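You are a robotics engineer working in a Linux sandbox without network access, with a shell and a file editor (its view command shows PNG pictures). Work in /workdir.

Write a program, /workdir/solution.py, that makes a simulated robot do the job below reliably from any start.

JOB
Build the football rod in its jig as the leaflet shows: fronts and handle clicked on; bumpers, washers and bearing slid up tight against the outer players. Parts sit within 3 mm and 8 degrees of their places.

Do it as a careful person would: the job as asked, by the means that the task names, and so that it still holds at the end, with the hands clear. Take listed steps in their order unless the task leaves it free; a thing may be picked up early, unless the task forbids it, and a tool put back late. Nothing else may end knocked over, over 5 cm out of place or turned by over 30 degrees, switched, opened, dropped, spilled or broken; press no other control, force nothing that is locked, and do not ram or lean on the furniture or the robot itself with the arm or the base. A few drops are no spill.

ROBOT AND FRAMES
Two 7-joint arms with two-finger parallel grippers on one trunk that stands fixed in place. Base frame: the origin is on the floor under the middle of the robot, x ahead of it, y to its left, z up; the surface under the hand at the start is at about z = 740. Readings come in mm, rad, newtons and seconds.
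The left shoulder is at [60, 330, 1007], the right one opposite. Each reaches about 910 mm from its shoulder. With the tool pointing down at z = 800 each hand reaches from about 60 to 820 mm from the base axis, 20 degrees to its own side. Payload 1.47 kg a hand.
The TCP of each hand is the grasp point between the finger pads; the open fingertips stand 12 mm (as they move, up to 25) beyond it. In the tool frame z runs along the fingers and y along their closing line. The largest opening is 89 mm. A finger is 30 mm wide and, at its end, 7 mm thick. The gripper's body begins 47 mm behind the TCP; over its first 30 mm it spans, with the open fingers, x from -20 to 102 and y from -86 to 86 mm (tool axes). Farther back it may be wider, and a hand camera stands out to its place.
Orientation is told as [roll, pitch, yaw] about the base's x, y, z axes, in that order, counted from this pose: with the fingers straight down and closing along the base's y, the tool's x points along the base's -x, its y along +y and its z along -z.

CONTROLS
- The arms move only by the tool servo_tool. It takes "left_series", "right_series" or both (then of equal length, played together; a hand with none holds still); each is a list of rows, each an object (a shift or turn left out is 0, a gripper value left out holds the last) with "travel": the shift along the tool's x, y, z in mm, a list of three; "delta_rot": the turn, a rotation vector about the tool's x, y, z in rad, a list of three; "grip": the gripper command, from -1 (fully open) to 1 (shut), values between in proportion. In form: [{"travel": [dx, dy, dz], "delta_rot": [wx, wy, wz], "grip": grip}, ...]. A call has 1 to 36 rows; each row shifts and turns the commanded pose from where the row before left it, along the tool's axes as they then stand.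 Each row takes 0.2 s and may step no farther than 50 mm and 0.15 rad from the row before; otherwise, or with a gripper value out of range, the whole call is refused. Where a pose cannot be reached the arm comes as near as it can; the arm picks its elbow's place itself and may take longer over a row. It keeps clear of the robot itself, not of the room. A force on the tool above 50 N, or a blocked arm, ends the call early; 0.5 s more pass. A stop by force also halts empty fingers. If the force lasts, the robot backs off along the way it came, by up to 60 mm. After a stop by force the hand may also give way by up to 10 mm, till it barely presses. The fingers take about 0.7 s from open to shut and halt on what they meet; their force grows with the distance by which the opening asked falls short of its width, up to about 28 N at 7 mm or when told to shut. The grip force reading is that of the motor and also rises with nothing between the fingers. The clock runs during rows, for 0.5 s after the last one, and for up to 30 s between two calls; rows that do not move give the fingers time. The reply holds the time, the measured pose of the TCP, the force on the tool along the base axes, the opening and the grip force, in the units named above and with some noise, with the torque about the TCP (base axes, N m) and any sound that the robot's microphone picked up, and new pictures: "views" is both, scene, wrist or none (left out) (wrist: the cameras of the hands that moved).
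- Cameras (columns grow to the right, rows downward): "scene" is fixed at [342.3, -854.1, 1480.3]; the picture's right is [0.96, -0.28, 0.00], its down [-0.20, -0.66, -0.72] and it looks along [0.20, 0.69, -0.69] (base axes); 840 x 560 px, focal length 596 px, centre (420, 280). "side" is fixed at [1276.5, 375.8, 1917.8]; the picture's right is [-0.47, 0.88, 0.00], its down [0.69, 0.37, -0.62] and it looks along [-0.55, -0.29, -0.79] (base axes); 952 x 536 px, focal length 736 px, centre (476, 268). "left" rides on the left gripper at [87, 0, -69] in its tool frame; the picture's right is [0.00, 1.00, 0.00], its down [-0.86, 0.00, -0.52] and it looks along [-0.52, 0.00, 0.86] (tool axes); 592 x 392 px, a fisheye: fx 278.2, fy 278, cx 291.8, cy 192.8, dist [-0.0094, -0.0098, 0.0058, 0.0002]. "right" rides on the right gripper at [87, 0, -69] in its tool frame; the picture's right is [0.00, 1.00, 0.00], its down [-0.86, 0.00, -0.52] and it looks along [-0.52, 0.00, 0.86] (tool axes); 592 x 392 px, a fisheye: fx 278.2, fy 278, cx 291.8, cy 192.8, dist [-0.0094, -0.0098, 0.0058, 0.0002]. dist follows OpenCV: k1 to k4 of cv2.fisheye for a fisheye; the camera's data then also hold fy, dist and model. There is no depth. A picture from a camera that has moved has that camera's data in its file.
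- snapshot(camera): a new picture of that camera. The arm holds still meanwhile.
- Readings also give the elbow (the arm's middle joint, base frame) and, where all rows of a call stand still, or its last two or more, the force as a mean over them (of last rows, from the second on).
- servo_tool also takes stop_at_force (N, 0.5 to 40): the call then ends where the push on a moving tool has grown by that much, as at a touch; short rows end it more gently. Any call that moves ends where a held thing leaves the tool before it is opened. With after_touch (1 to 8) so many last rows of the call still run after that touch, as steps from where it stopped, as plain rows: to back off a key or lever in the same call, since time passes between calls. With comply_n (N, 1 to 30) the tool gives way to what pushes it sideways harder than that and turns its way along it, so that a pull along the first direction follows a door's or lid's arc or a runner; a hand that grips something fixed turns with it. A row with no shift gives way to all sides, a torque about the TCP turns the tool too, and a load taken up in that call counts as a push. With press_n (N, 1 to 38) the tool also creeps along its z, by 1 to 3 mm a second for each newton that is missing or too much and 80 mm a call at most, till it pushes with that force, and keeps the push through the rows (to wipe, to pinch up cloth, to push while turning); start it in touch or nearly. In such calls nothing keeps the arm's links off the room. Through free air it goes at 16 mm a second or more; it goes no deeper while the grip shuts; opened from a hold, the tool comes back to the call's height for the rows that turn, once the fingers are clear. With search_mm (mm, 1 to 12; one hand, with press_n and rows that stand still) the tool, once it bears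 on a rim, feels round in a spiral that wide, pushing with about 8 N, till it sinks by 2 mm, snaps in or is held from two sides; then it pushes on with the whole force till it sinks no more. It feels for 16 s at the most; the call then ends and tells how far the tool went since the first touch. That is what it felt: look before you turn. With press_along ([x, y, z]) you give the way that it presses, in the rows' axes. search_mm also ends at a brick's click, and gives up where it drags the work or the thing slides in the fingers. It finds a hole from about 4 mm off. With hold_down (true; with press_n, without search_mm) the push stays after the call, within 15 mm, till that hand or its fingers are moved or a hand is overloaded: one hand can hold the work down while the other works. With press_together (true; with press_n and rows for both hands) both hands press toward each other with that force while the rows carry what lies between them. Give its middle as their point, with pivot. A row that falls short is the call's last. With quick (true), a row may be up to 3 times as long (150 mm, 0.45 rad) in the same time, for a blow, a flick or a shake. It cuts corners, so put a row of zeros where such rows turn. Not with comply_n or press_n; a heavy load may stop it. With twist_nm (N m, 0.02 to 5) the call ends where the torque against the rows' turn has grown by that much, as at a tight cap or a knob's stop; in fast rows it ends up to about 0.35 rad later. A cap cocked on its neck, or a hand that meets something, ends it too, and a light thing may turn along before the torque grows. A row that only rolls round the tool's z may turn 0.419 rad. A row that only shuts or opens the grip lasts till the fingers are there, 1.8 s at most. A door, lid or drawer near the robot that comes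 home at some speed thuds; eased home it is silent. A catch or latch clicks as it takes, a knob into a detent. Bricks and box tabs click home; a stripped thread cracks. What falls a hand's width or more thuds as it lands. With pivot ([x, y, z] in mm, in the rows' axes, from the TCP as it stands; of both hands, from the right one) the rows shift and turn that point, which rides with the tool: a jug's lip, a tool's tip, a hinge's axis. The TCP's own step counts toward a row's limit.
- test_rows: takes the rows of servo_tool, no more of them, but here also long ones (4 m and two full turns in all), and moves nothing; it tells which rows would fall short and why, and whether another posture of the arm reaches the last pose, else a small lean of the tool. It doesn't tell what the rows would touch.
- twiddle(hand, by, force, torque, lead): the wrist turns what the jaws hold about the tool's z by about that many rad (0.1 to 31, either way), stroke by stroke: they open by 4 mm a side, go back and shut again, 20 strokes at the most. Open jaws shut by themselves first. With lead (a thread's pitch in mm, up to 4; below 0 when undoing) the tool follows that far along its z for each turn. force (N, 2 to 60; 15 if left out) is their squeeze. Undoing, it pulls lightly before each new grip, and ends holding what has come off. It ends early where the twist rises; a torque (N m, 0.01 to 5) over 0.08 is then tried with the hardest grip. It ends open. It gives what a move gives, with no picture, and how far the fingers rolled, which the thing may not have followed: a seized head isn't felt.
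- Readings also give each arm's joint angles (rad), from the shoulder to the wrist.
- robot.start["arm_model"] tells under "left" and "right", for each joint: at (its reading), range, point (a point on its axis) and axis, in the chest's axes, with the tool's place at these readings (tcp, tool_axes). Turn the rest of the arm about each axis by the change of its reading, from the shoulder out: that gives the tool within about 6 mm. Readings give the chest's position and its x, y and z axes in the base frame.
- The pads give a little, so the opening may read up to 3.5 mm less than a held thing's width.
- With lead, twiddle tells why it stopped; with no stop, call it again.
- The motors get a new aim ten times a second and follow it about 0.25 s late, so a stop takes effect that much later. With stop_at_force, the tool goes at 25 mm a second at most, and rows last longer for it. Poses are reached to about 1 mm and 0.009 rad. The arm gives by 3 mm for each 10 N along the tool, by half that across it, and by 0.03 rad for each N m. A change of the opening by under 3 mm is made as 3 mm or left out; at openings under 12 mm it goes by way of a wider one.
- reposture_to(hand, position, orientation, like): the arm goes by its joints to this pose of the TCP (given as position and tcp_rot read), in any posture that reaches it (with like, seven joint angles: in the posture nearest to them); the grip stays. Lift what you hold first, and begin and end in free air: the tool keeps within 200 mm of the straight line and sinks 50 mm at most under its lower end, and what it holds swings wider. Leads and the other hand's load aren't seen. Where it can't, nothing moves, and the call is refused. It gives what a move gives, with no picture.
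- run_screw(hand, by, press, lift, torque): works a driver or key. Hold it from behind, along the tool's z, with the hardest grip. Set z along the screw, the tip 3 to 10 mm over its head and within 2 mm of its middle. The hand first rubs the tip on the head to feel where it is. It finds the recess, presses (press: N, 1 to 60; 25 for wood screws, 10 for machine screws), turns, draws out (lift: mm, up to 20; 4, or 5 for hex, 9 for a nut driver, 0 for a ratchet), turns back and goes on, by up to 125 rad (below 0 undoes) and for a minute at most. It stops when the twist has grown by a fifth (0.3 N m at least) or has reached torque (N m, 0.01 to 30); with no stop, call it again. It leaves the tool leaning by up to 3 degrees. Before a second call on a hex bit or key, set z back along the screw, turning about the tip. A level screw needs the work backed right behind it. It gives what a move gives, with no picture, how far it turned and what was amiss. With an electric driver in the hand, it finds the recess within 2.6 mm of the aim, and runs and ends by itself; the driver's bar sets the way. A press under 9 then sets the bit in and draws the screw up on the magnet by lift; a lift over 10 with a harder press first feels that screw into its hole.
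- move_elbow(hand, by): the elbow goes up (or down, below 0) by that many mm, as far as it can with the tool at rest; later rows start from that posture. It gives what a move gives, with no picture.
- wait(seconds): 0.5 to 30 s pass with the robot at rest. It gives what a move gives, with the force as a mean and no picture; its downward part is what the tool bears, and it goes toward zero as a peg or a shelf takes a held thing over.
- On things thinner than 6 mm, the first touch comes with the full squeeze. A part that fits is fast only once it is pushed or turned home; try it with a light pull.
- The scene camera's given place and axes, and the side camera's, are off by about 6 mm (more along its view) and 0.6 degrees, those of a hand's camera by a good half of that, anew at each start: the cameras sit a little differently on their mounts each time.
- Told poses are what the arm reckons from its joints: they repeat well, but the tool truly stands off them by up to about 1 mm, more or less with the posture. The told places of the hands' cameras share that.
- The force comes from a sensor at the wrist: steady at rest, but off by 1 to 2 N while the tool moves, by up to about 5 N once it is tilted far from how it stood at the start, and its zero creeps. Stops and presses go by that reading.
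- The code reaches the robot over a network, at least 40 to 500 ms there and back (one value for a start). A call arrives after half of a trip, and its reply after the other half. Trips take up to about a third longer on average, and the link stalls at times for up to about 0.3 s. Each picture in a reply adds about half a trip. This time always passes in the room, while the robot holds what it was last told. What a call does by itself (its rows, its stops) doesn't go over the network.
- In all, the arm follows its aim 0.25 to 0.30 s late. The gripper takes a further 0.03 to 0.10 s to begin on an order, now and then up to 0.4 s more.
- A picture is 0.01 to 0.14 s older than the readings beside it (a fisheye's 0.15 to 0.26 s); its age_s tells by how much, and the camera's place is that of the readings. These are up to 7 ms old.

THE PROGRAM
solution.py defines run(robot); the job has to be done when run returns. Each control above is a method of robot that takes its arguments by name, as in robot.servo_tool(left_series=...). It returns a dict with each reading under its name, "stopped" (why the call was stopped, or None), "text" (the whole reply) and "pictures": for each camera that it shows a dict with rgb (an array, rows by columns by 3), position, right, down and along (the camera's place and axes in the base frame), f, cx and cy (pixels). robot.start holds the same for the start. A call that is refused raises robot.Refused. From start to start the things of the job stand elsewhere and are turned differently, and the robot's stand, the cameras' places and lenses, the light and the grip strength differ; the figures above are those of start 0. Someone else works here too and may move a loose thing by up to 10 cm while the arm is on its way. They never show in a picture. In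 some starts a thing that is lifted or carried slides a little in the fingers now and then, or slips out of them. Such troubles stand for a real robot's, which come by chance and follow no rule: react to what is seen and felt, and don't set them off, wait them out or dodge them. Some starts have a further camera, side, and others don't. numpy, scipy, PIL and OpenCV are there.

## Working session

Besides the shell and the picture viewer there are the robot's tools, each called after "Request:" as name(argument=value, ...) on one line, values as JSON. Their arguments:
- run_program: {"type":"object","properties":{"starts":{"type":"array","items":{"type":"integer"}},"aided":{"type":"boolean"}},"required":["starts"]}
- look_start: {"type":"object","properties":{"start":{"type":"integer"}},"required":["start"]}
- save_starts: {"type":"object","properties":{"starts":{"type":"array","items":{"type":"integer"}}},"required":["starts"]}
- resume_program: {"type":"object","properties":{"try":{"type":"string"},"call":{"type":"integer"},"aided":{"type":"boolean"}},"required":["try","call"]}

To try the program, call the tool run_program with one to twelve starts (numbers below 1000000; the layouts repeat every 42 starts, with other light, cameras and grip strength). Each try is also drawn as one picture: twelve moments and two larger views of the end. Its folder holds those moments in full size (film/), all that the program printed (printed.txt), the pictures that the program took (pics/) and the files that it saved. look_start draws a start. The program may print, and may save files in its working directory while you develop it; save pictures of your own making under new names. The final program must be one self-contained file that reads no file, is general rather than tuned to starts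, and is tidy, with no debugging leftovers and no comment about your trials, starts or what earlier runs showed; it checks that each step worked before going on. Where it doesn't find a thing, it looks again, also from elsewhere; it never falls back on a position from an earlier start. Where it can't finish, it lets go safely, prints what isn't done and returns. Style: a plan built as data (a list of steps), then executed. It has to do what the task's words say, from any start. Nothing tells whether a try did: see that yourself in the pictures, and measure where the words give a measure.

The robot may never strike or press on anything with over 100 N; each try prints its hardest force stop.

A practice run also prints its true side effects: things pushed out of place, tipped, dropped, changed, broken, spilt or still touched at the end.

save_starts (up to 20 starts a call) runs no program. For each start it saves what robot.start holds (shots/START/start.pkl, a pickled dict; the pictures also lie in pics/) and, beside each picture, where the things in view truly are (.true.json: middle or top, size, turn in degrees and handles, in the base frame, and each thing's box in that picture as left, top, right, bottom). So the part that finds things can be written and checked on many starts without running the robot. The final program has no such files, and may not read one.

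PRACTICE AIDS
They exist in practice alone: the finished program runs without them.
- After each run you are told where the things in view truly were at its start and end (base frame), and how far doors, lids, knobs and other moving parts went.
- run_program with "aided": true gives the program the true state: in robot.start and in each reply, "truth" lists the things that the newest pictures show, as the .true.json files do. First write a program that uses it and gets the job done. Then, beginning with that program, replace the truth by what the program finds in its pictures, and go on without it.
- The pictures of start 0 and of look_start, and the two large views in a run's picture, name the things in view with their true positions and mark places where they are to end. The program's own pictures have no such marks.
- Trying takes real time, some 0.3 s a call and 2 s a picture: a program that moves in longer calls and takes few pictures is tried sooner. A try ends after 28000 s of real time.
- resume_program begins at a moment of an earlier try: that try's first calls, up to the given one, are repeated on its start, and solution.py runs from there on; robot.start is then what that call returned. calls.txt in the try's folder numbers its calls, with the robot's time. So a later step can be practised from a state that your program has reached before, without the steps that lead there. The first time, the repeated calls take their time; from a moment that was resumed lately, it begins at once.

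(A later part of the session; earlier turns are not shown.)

```bash
cd /workdir && cat src/60_steps.py
```

```text
# ---------------------------------------------------------------- pushing

class Push:
    """Drives a hand along a straight line against resistance, though the arm bends aside under load."""

    def __init__(self, hand, way, line=None):
        self.hand, self.way, self.zero = hand, way, hand.force
        self.line = hand.tool if line is None else line
        self.snaps, self.stopped = hand.rig.snaps, None

    @property
    def snapped(self):
        return self.hand.rig.snaps > self.snaps

    @property
    def gone(self):
        return (self.hand.tool[:3, 3] - self.line[:3, 3]) @ self.way

    @property
    def force(self):
        return (self.zero - self.hand.force) @ self.way

    @property
    def over(self):
        """Whether something has snapped in or slipped out."""
        return self.snapped or "left the tool" in (self.stopped or "")

    def step(self, by, **options):
        hand = self.hand
        aside = 0.6 * (self.line[:3, 3] - hand.tool[:3, 3]) + 0.2 * (hand.force - self.zero)
        aim = pose(turn=0.6 * turn_of(self.line @ inverse(hand.tool))) @ hand.aim
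        aim[:3, 3] = hand.aim[:3, 3] + aside + (by - aside @ self.way) * self.way
        self.stopped = hand.move(aim, step=max(2.0, abs(by) / 7), **options)

    def advance(self, length, most):
        """Goes on till it has gone that far, pushes with that force, or something snaps in or slips."""
        by = 3.0
        for _ in range(60):
            before, left = self.gone, length - self.gone
            if left < 0.5 or self.force > most or self.over:
                return
            by = min(by, left + 0.5, 1 + (most - self.force) / 4 if by <= 3 else by)
            self.step(by, **({"stop_at_force": 6} if by > 4 else {}))
            by = float(np.clip(2.5 * (self.gone - before), 3, 45))

    def coax(self, length):
        """Goes on that far with little force, wriggling the load free where it catches."""
        for radius in (0.8, 1.4, 2.0, 1.4, 2.0):
            self.advance(length, 5)
            if self.gone > length - 2 or self.over:
                return
            self.ease_off()
            self.stopped = wriggle(self.hand, radius, self.way)

    def ease_off(self):
        for _ in range(8):
            if self.force > 1.5:
                self.step(-min(0.4 * self.force + 0.5, 8))


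# ---------------------------------------------------------------- the players

NUDGES = [(0, 0), (0, 0), (1.2, 0), (-1.2, 0), (0, 1.2), (0, -1.2), (2.2, 0), (-2.2, 0)]


def lay_half(bench, kind, goal, above, seated):
    """Lays a half on the goal from that far above it; it is to go down to within seated. Returns the hand and the half."""
    hand = fetch(bench, bench.loose(kind), goal, bench.rig.hands)
    thing = hand.load
    for _ in range(2):
        carry(bench, hand, shifted(goal, 21 * Z))
        seen = bench.drift(look_at_load(bench, hand)) @ goal
        lose_check(bench, hand, lower(hand, seen, above, 3, 10))
        for radius in (1.2, 2.2, 3.2):
            if thing.pose[2, 3] - seen[2, 3] > seated:
                lose_check(bench, hand, wriggle(hand, radius, -Z))
        if thing.pose[2, 3] - seen[2, 3] <= seated:
            let_go(hand, 35)
            return hand, thing
    raise Trouble(f"the {kind.name} does not go down into its place")


def check_half(bench, view, thing, goal):
    goal_here = bench.drift(view) @ goal
    fit = bench.fit(thing, [view], goal_here, (2, 2, 1.5, 0.03, 0.03, 0.03))
    ends = [(-55, 0, 7), (55, 0, 7), (GROOVE, TORSO, 7)]
    off = np.abs(apply(fit.pose, ends) - apply(goal_here, ends)).max(0)
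    if fit.agreement < 0.5 or np.any(off > (2.2, 2.2, 4)):
        search(bench, thing, goal)
        raise Trouble(f"the {thing.kind.name} does not lie in its place")
    thing.pose = goal


def seat_back(bench, nest):
    goal = bench.jig.pose @ pose((0, nest, BED))
    if all(thing.loose or distance(thing.pose, goal) > 1 for thing in bench.players):
        hand, back = lay_half(bench, BACK, goal, 12, 3.5)
        check_half(bench, hand.look(), back, goal)
        back.loose = False


def press_chest(hand, goal, along):
    """Presses with shut fingers on the front at the goal, that far toward its head."""
    yaw, lean = yaw_and_lean(hand.tool)
    tops = [pad_pose(apply(goal, (along, 0, HALF + 1)), yaw, share * lean, 0) for share in (0, 0.5, 1)]
    top = next((T for T in tops if hand.reaches(T)), tops[-1])
    hand.move(shifted(top, 20 * Z), width=0)
    hand.settle(shifted(top, 7 * Z), 0.8)
    push = Push(hand, -Z)
    push.step(11, stop_at_force=4)
    push.advance(14, 45)
    push.ease_off()
    hand.move(shifted(hand.aim, 35 * Z), width=50)


def click_front(bench, nest):
    goal, snaps = bench.jig.pose @ pose((0, nest, BED + HALF)), bench.rig.snaps
    hand, front = lay_half(bench, FRONT, goal, 8, 2.4)
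    for along in (10, 20, 0):
        if bench.rig.snaps == snaps:
            check_half(bench, hand.look(), front, goal)
            press_chest(hand, goal, along)
    if bench.rig.snaps == snaps:
        raise Trouble("the front did not click")
    front.pose, front.loose = goal, False


# ---------------------------------------------------------------- the rod

Sight = namedtuple("Sight", "view y hole roll")
Place = namedtuple("Place", "side y facing")  # where a hand holds the rod, and to which end of it its camera points
BESIDE_HOLES = [Place(side, y + side * off, -side) for side, y in zip((1, -1), HOLES[1:]) for off in (60, 48, 75, 90)]
BESIDE_PLAYERS = [Place(side, y - side * off, side) for side, y in zip((1, -1), HOLES[::2]) for off in (60, 48, 72)]
NEAR_ENDS = [Place(side, side * out, -side) for out in (330, 310, 290, 350, 270, *range(190, 60, -20)) for side in (1, -1)]


def rod_holds(bench, goal, places):
    """For both hands, tool poses in the rod's frame, each at the first of its places that will do."""
    rod, room, holds = bench.rod, bench.room(bench.rod), {}
    for high, lean, (side, y, facing) in product((15, 19, 22), (0.3, 0.4, 0.2, 0.5, 0.1, 0, 0.6, 0.7, -0.2), places):
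        hand, hold = bench.hand(side), backed(tool_pose((0, y, 0), -facing * np.pi / 2, -lean * Y), high)
        if hand not in holds and all(hand.reaches(T @ hold) and clearance(T @ hold @ gripper_boxes(26), room, 3) > 0.5
                                     for T in (rod.pose, goal)):
            holds[hand] = hold
    if len(holds) < 2:
        for front in bench.loose(FRONT):
            if front.pose is not None and clearance(front.pose @ FRONT.boxes, rod.pose @ ROD.boxes) < 25:
                relay(bench, front)
        find_strayed_rod(bench)
        raise Trouble("the hands cannot take hold of the rod")
    return {hand: holds[hand] for hand in bench.rig.hands}


def fit_rod(bench, view, T, y, sigma):
    """Fits the rod about its point y. It starts from several places, since a reflection can pass for the outline."""
    starts = [T @ pose(across * X) for across in np.array([0, -1.2, 1.2]) * sigma[0]]
    return bench.fit(bench.rod, [view], starts, sigma, (10, 6, 3, 2)[sigma[0] < 2:], T @ pose(y * Y))


def sight_rod(bench, hand, T, sigma):
    """Looks at the rod, expected at T, before a hand: the view, the middle of its hole and its roll (nan if none shows)."""
    view, y = hand.look(), HOLES[1 if hand.side > 0 else 2]
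    up = -hand.tool[:3, 2] @ T[:3, :3]
    lean = pose(turn=np.arctan2(up[0], up[2]) * Y)
    fit = fit_rod(bench, view, T @ lean, y, sigma)
    seen = fit.pose @ inverse(lean)
    score, shift, roll = find_hole(view, seen, y)
    if score < (0.38 if fit.agreement > 0.35 else 0.5):
        shift, roll = 0, np.nan
    return Sight(view, y, apply(seen, (0, y + shift, 0)), roll)


def hover_over_rod(bench, goal, places):
    """Brings both hands over the rod and returns their holds."""
    holds = rod_holds(bench, goal, places)
    for hand, hold in holds.items():
        go(bench, hand, backed(bench.rod.pose @ hold, 40), 36)
    return holds


def sight_holes(bench):
    """Corrects the rod's pose by the holes before the two hands, and returns their roll."""
    left, right = (sight_rod(bench, hand, bench.rod.pose, (3, 0, 0.5, 0.002, 0, 0.01)) for hand in bench.rig.hands)
    bench.rod.pose = rod_through(left.hole, right.hole, np.mean(HOLES[1:]))
    return (left.roll + right.roll) / 2


def take_rod(bench, holds):
    rig, rod = bench.rig, bench.rod
    rig.move({hand: [hand.aim] for hand in holds}, width=27)
    rig.settle({hand: backed(rod.pose @ hold, 24) for hand, hold in holds.items()}, 0.8)
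    rig.move({hand: [backed(hand.aim, -24)] for hand in holds}, 8, stop_at_force=5)
    if all(distance(hand.tool, rod.pose @ hold) < 3.5 for hand, hold in holds.items()):
        rig.grip(rig.hands, 0)
        if all(11 < hand.width < 19 for hand in rig.hands):
            for hand in rig.hands:
                hand.load, hand.held = rod, inverse(hand.tool) @ rod.pose
            return
        rig.grip(rig.hands, 27)
    rig.move({hand: [backed(hand.aim, HOVER)] for hand in holds})
    find_strayed_rod(bench)
    raise Trouble("the fingers did not get round the rod")


def move_rod(bench, poses):
    """Moves the rod through the poses with both hands, and raises if one of them has lost it."""
    rig = bench.rig
    stopped = rig.move({hand: [T @ inverse(hand.held) for T in poses] for hand in rig.hands}, 18)
    if "left the tool" in (stopped or "") or any(not 11 < hand.width < 19 for hand in rig.hands):
        raise Trouble("the rod is not in both hands")


def carry_rod(bench, goal):
    """Lifts the rod over all that is in the way and brings it over the goal."""
    height = max(TABLE + 86, bench.rod.pose[2, 3] + 20)
    move_rod(bench, [at_height(bench.rod.pose, height), at_height(goal, height), shifted(goal, 16 * Z)])


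def lower_rod(bench, targets):
    """Lowers the rod till it touches. True if the hands got down to their targets."""
    rig = bench.rig
    rig.settle({hand: shifted(T, 13 * Z) for hand, T in targets.items()}, 0.5)
    rig.move({hand: [shifted(hand.aim, -15 * Z)] for hand in targets}, 2.5, stop_at_force=5)
    move_rod(bench, [])
    return all(hand.tool[2, 3] - T[2, 3] < 3 for hand, T in targets.items())


def leave_rod(bench, goal):
    rig = bench.rig
    for hand in rig.hands:
        hand.load = None
    rig.grip(rig.hands, 30)
    rig.move({hand: [backed(hand.aim, 40)] for hand in rig.hands}, 20)
    bench.rod.pose = goal


def on_rest(bench):
    return shifted(bench.rest.pose, ROD_ON_REST * Z)


def return_rod(bench, turn, places):
    """Takes the rod at those places and lays it on its rest, turned by that much."""
    goal = on_rest(bench) @ pose(turn=turn * Y)
    take_rod(bench, hover_over_rod(bench, goal, places))
    carry_rod(bench, goal)
    lower_rod(bench, {hand: goal @ inverse(hand.held) for hand in bench.rig.hands})
    leave_rod(bench, on_rest(bench))


def recover_rod(bench):
    """Brings a rod that has strayed back to its rest, and sees whether it has knocked a back out of its nest."""
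    find_strayed_rod(bench)
    if distance(bench.rod.pose, on_rest(bench)) > 6:
        return_rod(bench, 0, NEAR_ENDS)
    for back in [thing for thing in bench.players if not thing.loose]:
        back.loose = True
        with suppress(Trouble):
            check_half(bench, look_at(bench, back.pose[:3, 3], 150), back, back.pose)
            back.loose = False
    for nest in NESTS:
        seat_back(bench, nest)


def take_rod_holes_up(bench, goal):
    """Takes the rod with its holes near the top. A rod that has rolled is first turned on its rest, bit by bit."""
    for turns_made in range(9):
        holds, roll = hover_over_rod(bench, goal, BESIDE_HOLES), sight_holes(bench)
        if abs(roll) < 0.4:
            return take_rod(bench, holds)
        if np.isnan(roll) and turns_made == 0:
            recover_rod(bench)
        else:
            return_rod(bench, -0.4 if roll > 0 else 0.4, BESIDE_HOLES)
    raise Trouble("the holes of the rod do not come to the top")


def hole_misses(bench, goal, sights):
    """How far each hole that was seen is from its place on the rod at the goal."""
    if any(np.isnan(sight.roll) for sight in sights):
        raise Trouble("a hole of the rod is not where it should be")
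    return np.array([apply(bench.drift(sight.view) @ goal, sight.y * Y) - sight.hole for sight in sights])


def seat_rod(bench, goal, sight, slack):
    """Lays the held rod on the goal, aiming by what each hand sights before it. A roll within the slack is left."""
    hands = bench.rig.hands
    carry_rod(bench, goal)
    for nudge in NUDGES:
        sights = [sight(bench, hand, hand.tool @ hand.held, (0.3, 0, 1.5, 0.005, 0, 0.005)) for hand in hands]
        misses, roll = hole_misses(bench, goal, sights), np.mean([seen.roll for seen in sights])
        misses[:, 1] = misses[:, 1].mean()
        for hand, miss in zip(hands, misses):
            hand.held = inverse(shifted(hand.tool, miss)) @ goal @ pose(turn=roll * (abs(roll) > slack) * Y)
        if lower_rod(bench, {hand: goal @ pose((*nudge, 0)) @ inverse(hand.held) for hand in hands}):
            return leave_rod(bench, goal)
        move_rod(bench, [shifted(goal, 16 * Z)])
    raise Trouble("the rod does not go down into its place")


def lay_rod(bench):
    goal = bench.jig.pose @ ROD_IN_JIG
    if distance(bench.rod.pose, on_rest(bench)) > 6 or bench.loose(BACK):
        recover_rod(bench)
    take_rod_holes_up(bench, goal)
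    seat_rod(bench, goal, sight_rod, 0.06)
    sights = [sight_rod(bench, hand, goal, (1, 0, 2, 0.005, 0, 0.005)) for hand in bench.rig.hands]
    if np.any(np.abs(hole_misses(bench, goal, sights)) > (3, 3, 5)):
        raise Trouble("the rod does not lie over the pins")
    bench.rod.loose = False


# ---------------------------------------------------------------- the rod with its players on

def outer_hole(side):
    return HOLES[0 if side > 0 else 2]


def outer_player(rod, side):
    return rod @ pose((-GROOVE, outer_hole(side), 0))


def in_nest(bench, view, side):
    """Whether a picture shows the outer player on that side lying in its nest."""
    goal = outer_player(bench.drift(view) @ bench.jig.pose @ ROD_IN_JIG, side)
    fit = fit_pose([view], FRONT.solids, goal, (2, 2, 2, 0.02, 0.02, 0.02), (6, 3, 2))
    return fit.agreement > 0.5 and distance(fit.pose, goal) < 3.5


def fit_player(view, rod, side, starts, sigma):
    """Finds an outer player: where the rod passes through it, and how far it is rolled from the rod's given pose."""
    fit = best_fit([view], FRONT.solids, starts, np.maximum(sigma, (0, 3, 0, 0, 0.12, 0)), (12, 8, 5, 3, 2, 2))
    if fit.agreement < 0.5:
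        raise Trouble("a player on the rod is not to be seen")
    return Sight(view, outer_hole(side), apply(fit.pose, GROOVE * X), turn_of(inverse(rod) @ fit.pose)[1])


def sight_player(bench, hand, T, sigma):
    return fit_player(hand.look(), T, hand.side, outer_player(T, hand.side), sigma)


def keep_seated(bench):
    """Lays the rod with its players back into the nests if it has been lifted out of them."""
    goal = bench.rod.pose = bench.jig.pose @ ROD_IN_JIG
    views = {side: look_at(bench, outer_player(goal, side)[:3, 3], 190, hands=[bench.hand(side)]) for side in (1, -1)}
    if all(in_nest(bench, view, side) for side, view in views.items()):
        return
    sights, height = [], TABLE + RIM + HALF
    for side, view in views.items():
        scan = Scan(view, outer_player(goal, side)[:3, 3], (90, 50), height + 7, 60)
        starts = [T for _, T in scan.run(FRONT.solids, askew(0.35, 0.05, height), "orange")[:3]]
        sights.append(fit_player(view, goal, side, [*starts, outer_player(goal, side)], (4, 4, 5, 0.03, 0.12, 0.05)))
    left, right = sights
    bench.rod.pose = rod_through(left.hole, right.hole, HOLES[1]) @ pose(turn=(left.roll + right.roll) / 2 * Y)
    take_rod(bench, hover_over_rod(bench, goal, BESIDE_PLAYERS))
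    seat_rod(bench, goal, sight_player, 0.02)


# ---------------------------------------------------------------- the fittings

PROBES = [(0, 0), (0, -1.8), (0, 1.8), (1.8, 0), (-1.8, 0), (0, 0), (0, -3.4), (0, 3.4)]


def on_rod(rod, side, out):
    """The pose of a fitting that far out along one end of the rod, its leading end toward the players."""
    return rod @ pose((0, side * out, 0), (0, 0, np.pi * (side > 0)))


def out_of(rod, side, T):
    return side * apply(inverse(rod), T[:3, 3])[1]


def seat_of(kind, side):
    """How far out from the rod's middle a fitting belongs."""
    if kind is HANDLE:
        return ROD_END - 6.5
    stack = (BUMPER, WASHER, BEARING)
    inner = sum(2 * other.half_length for other in stack[:stack.index(kind)])
    return side * outer_hole(side) + TORSO + inner + kind.half_length


def start_on_rod(bench, hand):
    """Gets the load over the rod's end. Returns the push that does it and how far out that began."""
    thing, side, rod = hand.load, hand.side, bench.rod
    entry = ROD_END + thing.kind.half_length
    for x, z in PROBES:
        carry(bench, hand, on_rod(rod.pose, side, entry + 22))
        view = look_at_load(bench, hand)
        fit = fit_rod(bench, view, rod.pose, side * ROD_END, (2, 2, 0.5, 0, 0, 0.003))
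        if fit.agreement < 0.36:
            raise Trouble("the rod's end is not where it should be")
        start = on_rod(fit.pose, side, entry + 4) @ pose((x, 0, z)) @ inverse(hand.held)
        hand.settle(start)
        push = Push(hand, -side * rod.pose[:3, 1], start)
        push.step(13, stop_at_force=9 if thing.kind in (BEARING, HANDLE) else 4)
        if push.gone <= 8 and not push.over:
            push.step(-8 - push.gone)
        if push.gone > 8 or push.over:
            return push, entry + 4
    raise Trouble(f"the {thing.kind.name} does not go over the rod's end")


def slide_home(push, kind, length):
    """Slides a fitting that far and then up tight, or till it snaps in."""
    push.advance(length - 4, 40)
    if not push.snapped and push.gone > length - 6:
        push.advance(length + 4, 45 if kind is HANDLE else push.force + 5)


def thread(bench, kind, side):
    """Puts a fitting on one end of the rod and slides it as far as the hand can go. Returns it."""
    hand, rod = bench.hand(side), bench.rod
    fetch(bench, bench.loose(kind), on_rod(rod.pose, side, ROD_END + kind.half_length + 22), [hand])
    thing = hand.load
    push, out = start_on_rod(bench, hand)
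    length, room = out - seat_of(kind, side), bench.room(thing, rod)
    opened, palm = gripper_boxes(round(hand.width + 9)), gripper_boxes(round(hand.width))[6:]
    free = next((d - 5 for d in np.arange(14, length, 2) if clearance(shifted(push.line, d * push.way) @ opened, room, 1) < 0
                 or clearance(shifted(push.line, d * push.way) @ palm, bench.boxes(among=[rod]), 3) < 2), None)
    push.coax(min(length - 8, free or length))
    if free is None:
        slide_home(push, kind, length)
    else:
        push.advance(free, 40)
    push.ease_off()
    thing.pose, thing.loose = on_rod(rod.pose, side, out - push.gone), False
    let_go(hand)
    return thing


def shove(bench, thing, side):
    """Pushes a fitting along the rod to its place from behind, with the fingers astride the rod."""
    hand, rod, kind = bench.hand(side), bench.rod, thing.kind
    out, width = out_of(rod.pose, side, thing.pose), 12.5 if kind is HANDLE else 21
    astride = on_rod(np.eye(4), side, out + kind.half_length + 19) @ pad_pose((0, 0, -7), -np.pi / 2, (0, 0, 0), width)
    travel(bench, hand, backed(rod.pose @ astride, HOVER), width)
    fit = fit_rod(bench, hand.look(), rod.pose, side * out, (2, 0, 0.5, 0, 0, 0.003))
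    start = (fit.pose if fit.agreement > 0.45 else rod.pose) @ astride
    hand.settle(backed(start, 28))
    hand.move(backed(hand.aim, -28), step=7, stop_at_force=2.5)
    if distance(hand.tool, start) > 3:
        hand.move(backed(hand.aim, HOVER))
        raise Trouble("the fingers did not get astride the rod")
    push = Push(hand, -side * rod.pose[:3, 1], start)
    slide_home(push, kind, out + 4 - seat_of(kind, side))
    push.ease_off()
    thing.pose = on_rod(rod.pose, side, min(out, out + 4 - push.gone))
    hand.grip(2 * kind.radius + 10)
    hand.move(shifted(hand.aim, -3 * push.way), shifted(hand.aim, HOVER * Z - 3 * push.way), step=20)


def gap_of(bench, thing, side):
    """Looks from above at a fitting on the rod and returns how far it is from its place. It may sit cocked on the tip."""
    rod, kind = bench.rod, thing.kind
    out, seat = out_of(rod.pose, side, thing.pose), seat_of(kind, side)
    for yaws in ((np.pi, 0), (0, np.pi)):
        view = look_at(bench, thing.pose[:3, 3], 150, yaws, hands=[bench.hand(side)])
        if out < seat + 20 and kind is not HANDLE and not in_nest(bench, view, side):
            raise Trouble("the players do not lie in their nests")
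        seen = bench.drift(view) @ rod.pose
        near, anywhere = ([on_rod(seen, side, at) for at in outs]
                          for outs in ((out, out + 3), np.arange(seat, ROD_END + kind.half_length, 4)))
        cocked = [on_rod(seen, side, ROD_END - deep) @ pose(turn=tilt * X) @ pose(-kind.half_length * Y)
                  for tilt, deep in product((-0.4, 0, 0.4), (3, 9))]
        for starts, play, least in ((near, 1, 0.6), (anywhere, 1, 0.6), (cocked, 5, 0.72), (near, 1, 0.6 if kind is WASHER else 0.48)):
            fit = bench.fit(thing, [view], starts, (1, 2, 0.5 * play, 0.02 * play, 0, 0.02 * play), (8, 6, 3, 2)[play == 1:])
            if fit.agreement > least:
                out = out_of(seen, side, fit.pose) + (starts is cocked) * kind.radius * abs(fit.pose[2, 1])
                thing.pose = on_rod(rod.pose, side, out)
                return out - seat
    thing.loose = True
    search(bench, thing, thing.pose)
    raise Trouble(f"the {kind.name} is not on the rod")


def threaded(bench, kind, side):
    """The fitting of that kind that is on that end of the rod, or None."""
    return next((thing for thing in bench.fittings
                 if thing.kind is kind and not thing.loose and out_of(bench.rod.pose, side, thing.pose) > 0), None)


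def fit_ring(bench, kind, side):
    thing = threaded(bench, kind, side) or thread(bench, kind, side)
    for allowed in (1.5, 1.8, 2.3):
        if gap_of(bench, thing, side) < allowed:
            return
        shove(bench, thing, side)
    raise Trouble(f"the {kind.name} does not go up tight")


def click_handle(bench):
    snaps = bench.rig.snaps
    handle = threaded(bench, HANDLE, -1) or thread(bench, HANDLE, -1)
    for _ in range(3):
        if bench.rig.snaps == snaps:
            gap_of(bench, handle, -1)
            shove(bench, handle, -1)
    if bench.rig.snaps == snaps:
        raise Trouble("the handle did not click")
```

```bash
cd /workdir && cat x_fault.py && cat devlog.py && cat lg.sh && cat st.py && awk 'length>125 {print FILENAME": "FNR": "length}' src/*.py
```

```text
import random as _random
_FAULTS={'washer':2,'bearing':1,'handle':1,'bumper':1}
_DONE=set();_move=Hand.move;_STEP=[None,0]
class _Budget(BaseException): pass
def _fmove(self,*goals,**k):
    fr=_sys._getframe(1)
    if fr.f_code.co_name=='carry' and k.get("step")==16 and len(goals)>8 and _FAULTS.get(self.load.kind.name,0)>0 and _STEP[0] not in _DONE and fr.f_back.f_code.co_name in('start_on_rod','lay_half'):
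        rnd=_random.Random(str(self.tool.round(1)));_FAULTS[self.load.kind.name]-=1;_DONE.add(_STEP[0])
        n=rnd.randrange(1,len(goals)-1);s=_move(self,*goals[:n],**k)
        if s and s!='out of reach': return s
        _move(self,*goals[n:n+2],step=16,width=self.width+8);print(f'  FAULT {self.load.kind.name} at {self.load.pose[:3,3].round()}')
        return 'the held thing left the tool'
    return _move(self,*goals,**k)
Hand.move=_fmove
_look2=Hand.look
def _blook(self):
    if _N[0]-_STEP[1]>330: raise _Budget()
    return _look2(self)
Hand.look=_blook
_perform2=perform
def perform(bench,step):
    _STEP[:]=step.name,_N[0]
    try: r=_perform2(bench,step)
    except _Budget:
        print('GAVE UP '+step.name);r=False;_STEP[1]=_N[0];_empty(bench)
    return r or step.action in(fit_ring,click_handle) and 'see that' not in step.name and 'handle' not in step.name


# ---- development logging
import sys as _sys, pickle as _pickle, traceback as _tb
_N=[0];_B=[None];_P=[0]
_print=print;_LOG=[]
def print(*a):
    s=' '.join(str(x) for x in a)
    with open('dev.log','a') as f: f.write(s+'\n')
    if not s.startswith((' ','STEP')): _print(f'#{_N[0]}',s[:900] if s.startswith('Trace') else s.split(': ')[-1][:70])
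class _Count:
    def __init__(s,r): s.r=r;s.start=r.start;s.Refused=r.Refused
    def __getattr__(s,k):
        f=getattr(s.r,k)
        def g(**a):
            _N[0]+=1;r=f(**a);_P[0]+=len(r.get('pictures') or {});return r
        return g
for _k in ('swing','ease_arm'):
    def _w(f,k):
        def g(h,*a):
            n=h.rig.reading['time_s'];f(h,*a);print(f"    #{_N[0]} {k} {h.name} {'REFUSED ' if n==h.rig.reading['time_s'] else ''}p={h.tool[:3,3].round()} j={np.round(h.rig.reading[h.name+'_joint angles'],1).tolist()}")
        return g
    setattr(Hand,_k,_w(getattr(Hand,_k),_k))
_send=Rig.send
def _logsend(self,series,**o):
    r=_send(self,series,**o);R=self.reading
    snd=[l.split(';')[0].replace('the force on the tool changed by as much as was asked','FORCE')[:110] for l in R['text'].split('\n') if l.split(':')[0] not in ('time_s','chest position','chest axes','stops so far') and (l.startswith(('left hand','right hand')) or not l.startswith(('left','right','truth')))]
    for h in series:
        y,l=yaw_and_lean(h.tool)
        print(f"    #{_N[0]} {R['time_s']:.0f}s {h.name[0]} n={len(series[h])} {'saf' if o else ''} p={R[h.name+'_position']} yaw={y:.2f} lean={l[:2].round(2)} w={h.width} g={h.grip_force} F={R[h.name+'_wrist_force']} j={np.round(R[h.name+'_joint angles'],1).tolist()}".replace(', ',' '),snd or '')
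        _JOINTS.append((_N[0],h.name,h.tool,R[h.name+'_joint angles'],R[h.name+'_elbow']))
    return r
Rig.send=_logsend
_look=Hand.look
def _loglook(self):
    v=_look(self);_A.clear();print(f"  look #{_N[0]} {self.name} by {_sys._getframe(1).f_code.co_name}/{_sys._getframe(2).f_code.co_name} w={self.width}")
    _VIEWS.append((_N[0],self.name,self.width,self.tool,self.mount,self.balance,[(t.kind.name,t.pose) for t in _things()],self.held if self.load else None));_TRUTH[_N[0]]=self.rig.reading.get('truth');return v
_VIEWS=[];_TRUTH={};_JOINTS=[]
Hand.look=_loglook
def _things(): b=_B[0];return [*b.parts,b.jig,b.rack,b.rest,b.leaflet]
def _truth(thing,T):
    ts=[t for t in _B[0].rig.reading.get('truth',[]) if t['name'].endswith(thing.kind.name)]
    if not ts: return ''
    c=apply(T,(0,0,7 if thing.kind in (BACK,FRONT) else 0));t=min(ts,key=lambda t:np.linalg.norm(c-t['centre']))
    return f"truth {t['centre']} yaw {t['yaw']} tilt {t['tilt']} err {(c-t['centre']).round(1)}"
_fit=Bench.fit;_A=[]
def _logfit(self,thing,views,T,sigma,*a,**k):
    f=_fit(self,thing,views,T,sigma,*a,**k);who=_sys._getframe(1);who=who.f_back if who.f_code.co_name[0]=='<' else who
    _A.append(f.agreement)
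    many=who.f_code.co_name in('calibrate','identify','candidates','gap_of')
    if not many: print(f"  fit {thing.kind.name} in {who.f_code.co_name} a={f.agreement:.2f}/{f.count} d={f.x[:3].round(1)} {np.degrees(f.x[3:]).round(1)} at {f.pose[:3,3].round(1)}",_truth(thing,f.pose))
    return f
Bench.fit=_logfit
def _wrap(name,show):
    f=globals()[name]
    def g(*a,**k):
        t=time.process_time();r=f(*a,**k);t=time.process_time()-t
        if r is not None or name!='plan_grasp': print(f"  {name}: {show(r,*a)}"+f" ({t:.0f}s)"*(t>1))
        return r
    globals()[name]=g
_wrap('lower',lambda r,h,g,*a:f"high {h.load.pose[2,3]-g[2,3]:.1f}")
_wrap('find_hole',lambda r,*a:np.round(r,2))
_wrap('gap_of',lambda r,b,t,s:f"{r:.1f} best {max(_A[1:]):.2f} n={len(_A)-1} {_truth(t,t.pose)}")
_wrap('plan_grasp',lambda r,*a:r and f"{r.hand.name} {r.thing.kind.name} {r.thing.pose[:2,3].round()} cost {r.cost:.2f} tool {r.grasp.tool[:3,3].round()} {yaw_and_lean(r.grasp.tool)[1].round(2)} yaw {yaw_and_lean(r.grasp.tool)[0]:.1f} open {r.opening}")
for _n in ('relay','rake'): _wrap(_n,lambda r,*a:r)
def _show(t): return f"{t.kind.name} at {t.pose[:3,3].round(1)} x{t.pose[:3,0].round(2)} y{t.pose[:3,1].round(2)} {_truth(t,t.pose)}"
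_wrap('examine',lambda r,b,t,*a:r and _show(t))
_bf=best_fit
def best_fit(*a):
    f=_bf(*a)
    if _sys._getframe(1).f_code.co_name=='moved': _A.append(f.agreement)
    return f
_wrap('look_at_load',lambda r,b,h:f"{np.round(_A,2)} in tool {h.held[:3,3].round(1)} {_show(h.load)}")
_wrap('candidates',lambda r,*a:[T[:3,3].round().tolist() for T in r[:3]])
_srun=Scan.run
def _logscan(self,*a):
    t=time.process_time();r=_srun(self,*a)
    if _sys._getframe(1).f_code.co_name not in('identify','candidates','<listcomp>'): print(f"  scan in {_sys._getframe(1).f_code.co_name}",[(round(float(s),2),*T[:2,3].round().tolist()) for s,T in r[:5]],f"{time.process_time()-t:.1f}s")
    return r
Scan.run=_logscan
_STATES={}
def _state(b):
    return dict(things=[(None if t.pose is None else t.pose.tolist(),t.loose) for t in _things()],hands=[(h.mount.tolist(),h.balance.tolist(),h.aim.tolist(),float(h.yaw)) for h in b.rig.hands])
def _dump():
    _pickle.dump(dict(states=_STATES,views=_VIEWS,joints=_JOINTS,truth=_TRUTH),open('dev.pkl','wb'))
_perform=perform
def perform(bench,step):
    _B[0]=bench;i=next(i for i,s in enumerate(_PLAN) if s is step)
    print(f"STEP {i} {step.name} after call {_N[0]} t={bench.rig.reading['time_s']:.0f} cpu={time.process_time():.0f}");_STATES[i]=(_N[0],_state(bench));_dump()
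    if i>=_STOP: return False
    r=_perform(bench,step)
    if step.action is calibrate:
        h=bench.hand(*step.arguments);print('  mount',h.mount[:3,3].round(2),turn_of(h.mount).round(4),'jig',bench.jig.pose[:3,3].round(2),round(yaw_of(bench.jig.pose),4))
    return r
_empty=empty_hands
def empty_hands(b):
    e=_sys.exc_info()[1]
    if not isinstance(e,Trouble): print(_tb.format_exc()[-800:])
    _empty(b)
_PLAN=list(PLAN);_STOP=99;_RESUME=None
_Bench=Bench
def Bench(robot):
    if _RESUME:
        robot.start['arm_model']={'left':{'point':[[60,330,0]]},'right':{'point':[[60,-330,0]]}}
        robot.start['pictures']={k:{'rgb':np.full((8,8,3),99)} for k in('left','right')}
    b=_B[0]=_Bench(robot)
    if _RESUME:
        i,(_N[0],st)=_RESUME;del PLAN[:i]
        for t,(p,l) in zip(_things(),st['things']): t.pose,t.loose=None if p is None else np.array(p),l
        for h,(m,ba,a,y) in zip(b.rig.hands,st['hands']): h.mount,h.balance,h.aim,h.yaw=np.array(m),np.array(ba,np.float32),np.array(a),y
    return b
_run=run
def run(robot):
    np.set_printoptions(suppress=True)
    try: _run(_Count(robot))
    except Exception: print(_tb.format_exc())
    _dump()
#!/bin/bash
# lg.sh run[.start] fromRegex toRegex [q|j]: part of the log; q leaves the moves out, j shows joints
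case $1 in *.*) d=/workdir/runs/${1/./_start};; *) d=$(ls -d /workdir/runs/${1}* | head -1);; esac
f=$(find $d -name dev.log)
if [ "$4" = q ]; then sed -n "/$2/,/$3/p" $f | grep -v -e "^    #[^'\"]*$" -e "^  look #" -e "in drift" -e "FORCE'\]$" | sed -e 's/ j=\[[^]]*\]//' | cut -c1-${W:-200}
elif [ "$4" = j ]; then sed -n "/$2/,/$3/p" $f | grep -e "^    #" -e "^[^ ]" | sed -e 's/lean=\[ *-\?0\.0\?1\? *-\?0\.0\?1\? *\] //' -e 's/ w=.* j=/ j=/' | cut -c1-${W:-200}
else sed -n "/$2/,/$3/p" $f | sed -e 's/lean=\[ *-\?0\.0\?1\? *-\?0\.0\?1\? *\] //' -e 's/ j=\[[^]]*\]//' | cut -c1-${W:-200}; fi
"""st.py runs: spread of fit agreements and errors"""
import re,sys,glob,collections,numpy as np
D=collections.defaultdict(list)
for r in sys.argv[1:]:
  for f in sorted(glob.glob(f'/workdir/runs/{r}_*/dev.log')):
    s=f.split('/')[-2].replace('_start','.')
    for l in open(f):
        e=re.search(r'err \[([^\]]*)\]',l);e=np.abs(np.array(e[1].split(),float)).max() if e else np.nan
        if m:=re.match(r'  fit (\w+) in (\w+) a=([\d.]+)',l): D[m[2]+' '+m[1]].append((float(m[3]),e,s))
        elif m:=re.match(r'  look_at_load: \[([^\]]*)\].*?\] (\w+) at',l): D['load '+m[2]].append((max(map(float,m[1].split())),e,s))
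        elif m:=re.match(r'  gap_of: (\S+) best (\S+)',l): D['gap_of'].append((float(m[2]),e,s))
        elif m:=re.match(r'  find_hole: \[\s*(\S+)',l): D['hole'].append((float(m[1]),0,s))
for k,v in sorted(D.items()):
    v.sort();print(f'{k:20}n={len(v):3} med {v[len(v)//2][0]:.2f} low',*[f'{a:.2f}({s})' for a,e,s in v[:4]],'| err',*[f'{e:.1f}({s})' for a,e,s in sorted((x for x in v if x[0]>.45 and x[1]==x[1]),key=lambda x:-x[1])[:3]])
src/10_geometry.py: 138: 127
src/15_things.py: 56: 131
src/15_things.py: 101: 131
src/20_vision.py: 96: 131
src/20_vision.py: 204: 127
src/20_vision.py: 249: 126
src/30_hands.py: 31: 133
src/40_bench.py: 52: 140
src/40_bench.py: 60: 126
src/40_bench.py: 120: 142
src/40_bench.py: 299: 130
src/40_bench.py: 310: 145
src/40_bench.py: 314: 145
src/40_bench.py: 325: 134
src/40_bench.py: 363: 127
src/40_bench.py: 368: 143
src/40_bench.py: 385: 129
src/40_bench.py: 387: 132
src/40_bench.py: 400: 132
src/40_bench.py: 407: 128
src/50_grasps.py: 19: 128
src/50_grasps.py: 29: 133
src/50_grasps.py: 37: 137
src/50_grasps.py: 58: 132
src/50_grasps.py: 85: 130
src/50_grasps.py: 107: 132
src/50_grasps.py: 279: 127
src/60_steps.py: 466: 135
```

```bash
cd /workdir && cat src/50_grasps.py
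```

```text
# ---------------------------------------------------------------- taking hold

HOVER = 45.0
DROP = 8.0  # how far a part may fall when it is set down with the fingertips beyond it
UPSIDE_DOWN = pose(HALF * Z, np.pi * X)
Grasp = namedtuple("Grasp", "cost tool width firm", defaults=[True])
Plan = namedtuple("Plan", "cost hand thing stance grasp opening")


def pad_pose(tip, yaw, lean, width):
    """The tool pose that puts the middle of the fingertips at tip when they are that far apart."""
    return backed(tool_pose(tip, yaw, lean), tip_length(width))


def top_grasps(kind):
    """Holds across a half from its top, each where enough of the pads bears on its widest piece."""
    flanks = [(34.0, corners(np.r_[-7:6, 22:31], [0], np.arange(3, 12.0))), (26.0, corners(range(-27, -10), [0], range(4, 11))),
              (23.6, corners(range(45, 52), [0], range(2, 6) if kind is FRONT else range(9, 13))),
              (22.0, corners(range(-58, -48), [0], range(3, 12)))]
    for at, yaw, lean, high in product(range(-64, 56, 2), (np.pi, 0), (0, -0.25, 0.25, -0.5, 0.5, -1.1, 1.1), (2, 5)):
        tip = (at, 0, high + 15 * abs(np.sin(lean)))
        for width, flank in flanks:
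            x, _, z = apply(inverse(tool_pose(tip, yaw, lean * Y)), flank).T
            if np.any((np.abs(x) < 18) & (z < 2)):
                touch = flank[(np.abs(x) < 14.5) & (z < 0)]
                if len(touch) >= 25:
                    cost = 0.02 * abs(touch[:, 0].mean() - 2) + 15 / len(touch) + 2 * abs(lean) + 0.4 * (yaw == 0) + 0.2 * (high - 2)
                    yield Grasp(cost, pad_pose(tip, yaw, lean * Y, width), width)
                break


@lru_cache(None)
def player_grasps(kind):
    """Upside down, a half has the shape of the other kind."""
    return [*top_grasps(kind), *(grasp._replace(tool=UPSIDE_DOWN @ grasp.tool) for grasp in top_grasps(FRONT if kind is BACK else BACK))]


@lru_cache(None)
def ring_grasps(kind):
    """Holds across a round part with the camera toward its leading end (+y), the wrist leaning back from that end.

    A ring that is hemmed in can also be lifted by its end faces."""
    width, grasps = 2.0 * kind.radius, []
    best_deep = {BUMPER: 7, WASHER: 5, BEARING: 8, HANDLE: 9}[kind]
    best_ahead = {BUMPER: 6, WASHER: 3, BEARING: 0, HANDLE: 0}[kind]
    aheads = (0, -12, 12, -26, 26) if kind is HANDLE else {best_ahead, 0, -6, -9, -12, 10}
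    holds = list(product((0, -0.2, 0.2, 0.35, 0.5, 0.7, 0.9, 1.1, 1.3), (best_deep, 4, 2.5), aheads))
    if kind is WASHER:
        holds += [(1.3, 0.3, 11), (0.85, 0.5, 13.5)]
    for lean, deep, ahead in holds:
        tool = tool_pose((0, 0, 0), -np.pi / 2, lean * X) @ pose((-ahead, 0, deep - tip_length(width)))
        cost = abs(lean) + 0.15 * (best_deep - deep) + 0.04 * abs(ahead - best_ahead)
        grasps.append(Grasp(cost, tool, width, firm=kind is not BUMPER or ahead >= 0))
    if kind is not HANDLE:
        length = 2.0 * kind.half_length
        grasps += [Grasp(1 + 0.03 * abs(aside) - 0.04 * deep, pad_pose((aside, 0, -deep), 0, (0, 0, 0), length), length, firm=False)
                   for aside, deep in product((0, -8, 8), (2, -5))]
    return grasps


def same_poses(thing):
    """The poses that a part can be said to have once it is gripped, each with the cost of a hold from its top."""
    if thing.kind in (BACK, FRONT):
        flat = levelled(thing.kind, thing.pose)
        return [(0, thing.pose)] + [(0.5, flat)] * int(0.08 < angle_between(flat, thing.pose) < 0.5)
    options = []
    for end in (1,) if thing.kind is HANDLE else (1, -1):
        axis = end * thing.pose[:3, 1]
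        level = abs(axis[2]) < 0.8
        T = thing.pose.copy()
        T[:3, 0] = unit(np.cross(axis, Z if level else X))
        T[:3, 1], T[:3, 2] = axis, np.cross(T[:3, 0], axis)
        rolls = (0, -0.15, 0.15, -0.3, 0.3, -0.5, 0.5) if level else np.arange(24) * np.pi / 12
        options += [(1.5 * abs(roll) * level, T @ pose(turn=roll * Y)) for roll in rolls]
    return options


def open_gap(T, width, room):
    """How much room the fingers have at T, on their way there and while they shut, at the best of two openings."""
    shut = clearance(T @ gripper_boxes(round(width)), room, 6)
    if shut < 0.5:
        return shut, width
    return max((min(shut, *(clearance(backed(T, by) @ gripper_boxes(round(opening)), room, 6) for by in (0, 20, HOVER))), opening)
               for opening in (width + 6, width + 14))


def plan_grasp(bench, thing, goal, hands, firm=True):
    """The best hold that one of the hands can take on the thing where it lies and keep at the goal, or None.

    A firm hold can push the thing along the rod. Holds like those tried before count as worse."""
    grasps = player_grasps(thing.kind) if thing in bench.players else ring_grasps(thing.kind)
    room, poses, best = bench.room(thing), same_poses(thing), None
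    options = [(cost + grasp.cost, hand, stance, grasp)
               for grasp in grasps if goal[2, :3] @ grasp.tool[:3, 2] < -0.2 and grasp.firm >= firm
               for cost, stance in poses if stance[2, :3] @ grasp.tool[:3, 2] < -0.4 for hand in hands]
    for cost, hand, stance, grasp in sorted(options, key=lambda option: option[0]):
        if best and cost >= best.cost:
            break
        pick = stance @ grasp.tool
        if hand.reaches(pick) and hand.reaches(backed(pick, HOVER), SPAN + 6) and hand.reaches(goal @ grasp.tool):
            gap, opening = open_gap(pick, grasp.width, room)
            if gap >= 0.5:
                gap = min(gap, clearance(goal @ grasp.tool @ gripper_boxes(round(grasp.width + 6)), room, 6))
            cost += 0.5 * max(2 - gap, 0) + 0.2 * (opening < grasp.width + 10) + 0.0005 * hand.stretch(pick)
            cost += 0.8 * sum(other is hand and distance(T, pick) < 8 and angle_between(T, pick) < 0.15 for other, T in bench.tried)
            if gap >= 0.5 and (not best or cost < best.cost):
                best = Plan(cost, hand, thing, stance, grasp, opening)
    return best


def free_spots(bench, thing, attitudes):
    """Poses in the given attitudes on the bare table in front of the jig, where both hands reach."""
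    others, (x, y) = bench.boxes(thing), bench.jig.pose[:2, 3]
    places = [(x - back, y / 2 + aside, TABLE) for aside, back in product((0, 60, -60, 130, -130, 220, -220), (180, 240))]
    free = [place for place in places if clearance(pose(place) @ round_boxes(10, -60, 60)[:1], others, 80) > 50]
    return [grounded(thing.kind, flat_pose(*place, yaw) @ T) for place in free[:2] for T in attitudes
            for yaw in (np.pi / 2, -np.pi / 2, 0, np.pi)]


def take(bench, plan):
    """Grips a thing as planned, after a last look at it from just above."""
    hand, thing, grasp, before = plan.hand, plan.thing, plan.grasp, plan.thing.pose
    bench.tried.append((hand, plan.stance @ grasp.tool))
    travel(bench, hand, backed(plan.stance @ grasp.tool, HOVER), plan.opening)
    if not bench.refit(thing, hand.look()):
        search(bench, thing, before)
    if distance(before, thing.pose) > 5 or angle_between(before, thing.pose) > 0.12:
        raise Trouble(f"the {thing.kind.name} is not where it was")
    stance = thing.pose @ inverse(before) @ plan.stance
    pick, thin = stance @ grasp.tool, np.ptp(box_corners(stance @ thing.kind.boxes)[:, 2]) < 6
    if clearance(pick @ gripper_boxes(round(hand.width)), bench.room(thing), 1) < -0.5:
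        bench.tried.pop()
        raise Trouble(f"the fingers have no room beside the {thing.kind.name}")
    hand.settle(backed(pick, HOVER - 5), 0.7)
    hand.move(backed(hand.aim, 5 - HOVER - 5 * thin), step=8, stop_at_force=3 if thin else 5)
    if (pick[:3, 3] - hand.tool[:3, 3]) @ pick[:3, 2] > 2:
        hand.move(backed(hand.aim, HOVER))
        look_round(bench, pick[:3, 3])
        raise Trouble(f"the fingers met something beside the {thing.kind.name}")
    width = hand.grip(grasp.width - 3 if thing.kind is BUMPER else 0)
    if hand.shut or not grasp.width - 5 < width < grasp.width + 2.5:
        let_go(hand)
        search(bench, thing, stance)
        raise Trouble(f"the fingers shut on {width:.0f} mm, not on the {thing.kind.name}")
    hand.load, hand.held = thing, inverse(hand.tool) @ stance
    hand.held[1, 3] = 0


def let_go(hand, rise=HOVER):
    hand.load = None
    hand.grip(min(max(hand.width, 16) + 9, OPEN))
    hand.move(backed(hand.aim, rise), step=20)


def lose_check(bench, hand, stopped):
    """Raises if the load has left the fingers, after looking for where it went."""
    thing = hand.load
    if "left the tool" in (stopped or "") or hand.lost_load:
        hand.load = None
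        search(bench, thing, thing.pose)
        raise Trouble(f"the {thing.kind.name} slipped out of the fingers")


def way_out(bench, hand):
    """Tool poses that bring the load from under whatever is over it, to where it can be lifted."""
    room, body = bench.room(hand.load), hand.boxes(hand.width)
    start = shifted(hand.aim, 4 * Z)

    def clear(T, offsets, margin):
        return all(clearance(shifted(T, offset) @ body, room, margin + 1) > margin for offset in offsets)

    upward = np.outer((14, 24, 34, 50), Z)
    if clear(start, upward, -1):
        return []
    for length, angle in product(range(20, 200, 15), np.arange(16) * np.pi / 8):
        end = shifted(start, length * heading(angle))
        if hand.reaches(end) and clear(end, upward, 8) and clear(start, np.outer(range(10, length, 10), heading(angle)), 1):
            return [start, end]
    return []


def carry(bench, hand, goal):
    """Carries the load, low over the things, till it is at the goal pose. Where it catches, it has slid in the fingers."""
    for _ in range(3):
        path, free = way_out(bench, hand), hand.force
        path += low_route(bench, hand, path[-1] if path else hand.aim, goal @ inverse(hand.held))
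        stopped = hand.move(*path, step=16)
        lose_check(bench, hand, stopped)
        if stopped in (None, "out of reach") and distance(hand.tool, path[-1]) < 8 and np.linalg.norm(hand.force - free) < 8:
            return
        if stopped == "out of reach":
            hand.ease_arm()
        else:
            lose_check(bench, hand, hand.move(shifted(hand.tool, 6 * unit(hand.force - free) + 15 * Z), step=8))
            look_at_load(bench, hand)
    raise Trouble(f"the {hand.load.kind.name} could not be carried on ({stopped})")


def look_at_load(bench, hand):
    """Takes a picture and finds in it how the load sits in the fingers, where it may have slid or turned."""
    view, thing, tool = hand.look(), hand.load, hand.tool
    pads, others = backed(tool, -18), bench.boxes(thing)
    squeeze = hand.width / (2 * BUMPER.radius) if thing.kind is BUMPER else 1
    solids, in_pads = composite([(thing.kind, np.diag([squeeze, 1, 1, 1]))]), inverse(pads) @ tool @ hand.held

    def moved(xs, zs, turns, sigma):
        starts = [pads @ pose((x, 0, z), turn * Y) @ in_pads for x, z, turn in product(xs, zs, turns)]
        return best_fit([view], solids, starts, sigma, (12, 8, 5, 3, 2)[len(turns) == 1:], others, pads)

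    best = moved([0], [0], [0], (1.5, 1, 0.25, 0.003, 0.008, 0.01))
    slid = moved((-4, 0, 4), (-4, 0, 4), [0], (2.5, 1, 2.5, 0.003, 0.008, 0.01))
    turned = moved((-7, 0, 7), (-6, 0, 6), (-0.3, 0, 0.3), (4, 1, 4, 0.01, 0.12, 0.02))
    if max(slid.agreement, turned.agreement) < 0.72:
        far = moved((-16, -8, 0, 8, 16), (-24, -18, -12, 0, 10), (-0.7, 0, 0.7), (4, 1, 4, 0.01, 0.2, 0.02))
        turned = max(turned, far, key=lambda fit: fit.agreement)
    for fit, margin in ((slid, 0.08), (turned, 0.05 if angle_between(turned.pose, best.pose) > 0.07 else 0.25)):
        if fit.agreement > max(best.agreement + margin, 0.55):
            best = fit
    lose_check(bench, hand, "left the tool" if best.agreement < 0.4 and hand.grip_force < 1.5 else None)
    if best.agreement < 0.25:
        raise Trouble(f"it is not clear how the {thing.kind.name} is held")
    thing.pose, hand.held = best.pose, inverse(tool) @ best.pose
    return view


def lower(hand, goal, above, beyond, force):
    """Lowers the load from that far above the goal till it is that far beyond or meets that force."""
    hand.settle(shifted(goal @ inverse(hand.held), above * Z), 0.7)
    return hand.move(shifted(hand.aim, -(above + beyond) * Z), step=2.5, stop_at_force=force)


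def wriggle(hand, radius, way):
    """Takes the load once round a small circle while pressing it lightly that way."""
    start = hand.aim = hand.tool
    circle = [shifted(start, apply(pose(turn=angle * way), radius * X)) for angle in np.arange(10) * np.pi / 4]
    return hand.move(start, start, *circle, start, press_n=4, press_along=(way @ start[:3, :3]).tolist())


def set_down(bench, hand, goal):
    carry(bench, hand, shifted(goal, (DROP + 10) * Z))
    lose_check(bench, hand, lower(hand, goal, DROP + 4, 6, 3))
    let_go(hand)


def put_aside(bench, hand):
    """Sets the load down on the free table, if there is a spot that suits its hold."""
    for spot in free_spots(bench, hand.load, resting_attitudes(hand.load)):
        T = spot @ inverse(hand.held)
        if hand.reaches(T) and clearance(T @ gripper_boxes(round(hand.width + 9)), bench.room(hand.load), 1) > -DROP:
            return set_down(bench, hand, spot)


def fetch(bench, things, goal, hands):
    """Takes the handiest of the things in a hold that suits the goal, and returns the hand.

    Where there is no such hold, a thing is first brought to a better place."""
    for _ in range(4):
        if all(thing.pose is None for thing in things):
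            search(bench, things[0], goal)
        known = [thing for thing in things if thing.pose is not None]
        known = [thing for thing in known if clearance(thing.pose @ thing.kind.boxes, goal @ thing.kind.boxes) < 5] or known
        plans = [plan for plan in (plan_grasp(bench, thing, goal, hands) for thing in known) if plan]
        if plans:
            plan = min(plans, key=lambda plan: plan.cost)
            take(bench, plan)
            return plan.hand
        if not any(relay(bench, thing) for thing in known) and not any(rake(bench, thing) for thing in known):
            break
    for thing in known:
        search(bench, thing, thing.pose)
    raise Trouble(f"no {things[0].kind.name} can be taken hold of")


def resting_attitudes(thing):
    """How a part may be set down: level the right way up, else on end so that it tips that way, else level as it is."""
    if thing.kind in (BACK, FRONT):
        return [np.eye(4)] if thing.pose[2, 2] > 0 else [pose(turn=slope * Y) for slope in (-1.05, -1.2, 1.05)] + [UPSIDE_DOWN]
    return [np.eye(4)] if abs(thing.pose[2, 1]) < 0.8 else [pose(turn=-slope * X) for slope in (np.pi / 2, 1.15)]


def relay(bench, thing):
    """Moves a thing to the free table in front of the jig. False if no hand can take it."""
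    for spot in free_spots(bench, thing, resting_attitudes(thing)):
        plan = plan_grasp(bench, thing, shifted(spot, DROP * Z), bench.rig.hands, firm=False)
        if plan and (distance(spot, thing.pose) > 20 or angle_between(spot, thing.pose) > 0.3):
            take(bench, plan)
            set_down(bench, plan.hand, spot)
            search(bench, thing, spot)
            return True
    return False


def rake(bench, thing):
    """Pushes a thing that is out of reach or hemmed in over the table with shut fingers. False if there is no way."""
    room, body, fingers = bench.room(thing), thing.pose @ thing.kind.boxes, gripper_boxes(0)
    middle = box_corners(body).mean(0)
    hand = min(bench.rig.hands, key=lambda hand: np.linalg.norm(middle - hand.shoulder))
    home = np.arctan2(*(hand.shoulder - middle)[1::-1])
    angles = sorted(yaw_of(bench.rack.pose) + np.arange(16) * np.pi / 8, key=lambda angle: abs(wrap(angle - home)))
    for overlap, angle, lean, side in product((0, 6), angles, (0, 0.15, 0.3, 0.6), (hand.side, -hand.side)):
        way = heading(angle)
        if any(clearance(pose(d * way + Z) @ body, room, 1) < -overlap for d in (10, 35, 60, 85)):
            continue
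        start = pad_pose(middle, angle + side * np.pi / 2, lean * np.cross(Z, heading(home)), 0)
        start = shifted(start, (TABLE + 2.2 - box_corners(start @ fingers)[:, 2].min()) * Z)
        while clearance(start @ fingers, body, 7) < 7:
            start = shifted(start, -4 * way)
        end = shifted(start, 85 * way)
        if all(hand.reaches(T) and clearance(T @ fingers, room, 3) > 1 for T in (backed(start, HOVER), start, end)):
            travel(bench, hand, backed(start, HOVER), 0.1)
            if not hand.move(start, step=8, stop_at_force=4):
                hand.move(end, step=8, stop_at_force=8)
            hand.move(shifted(hand.aim, HOVER * Z - 8 * way))
            search(bench, thing, shifted(thing.pose, 70 * way))
            return True
    return False
```

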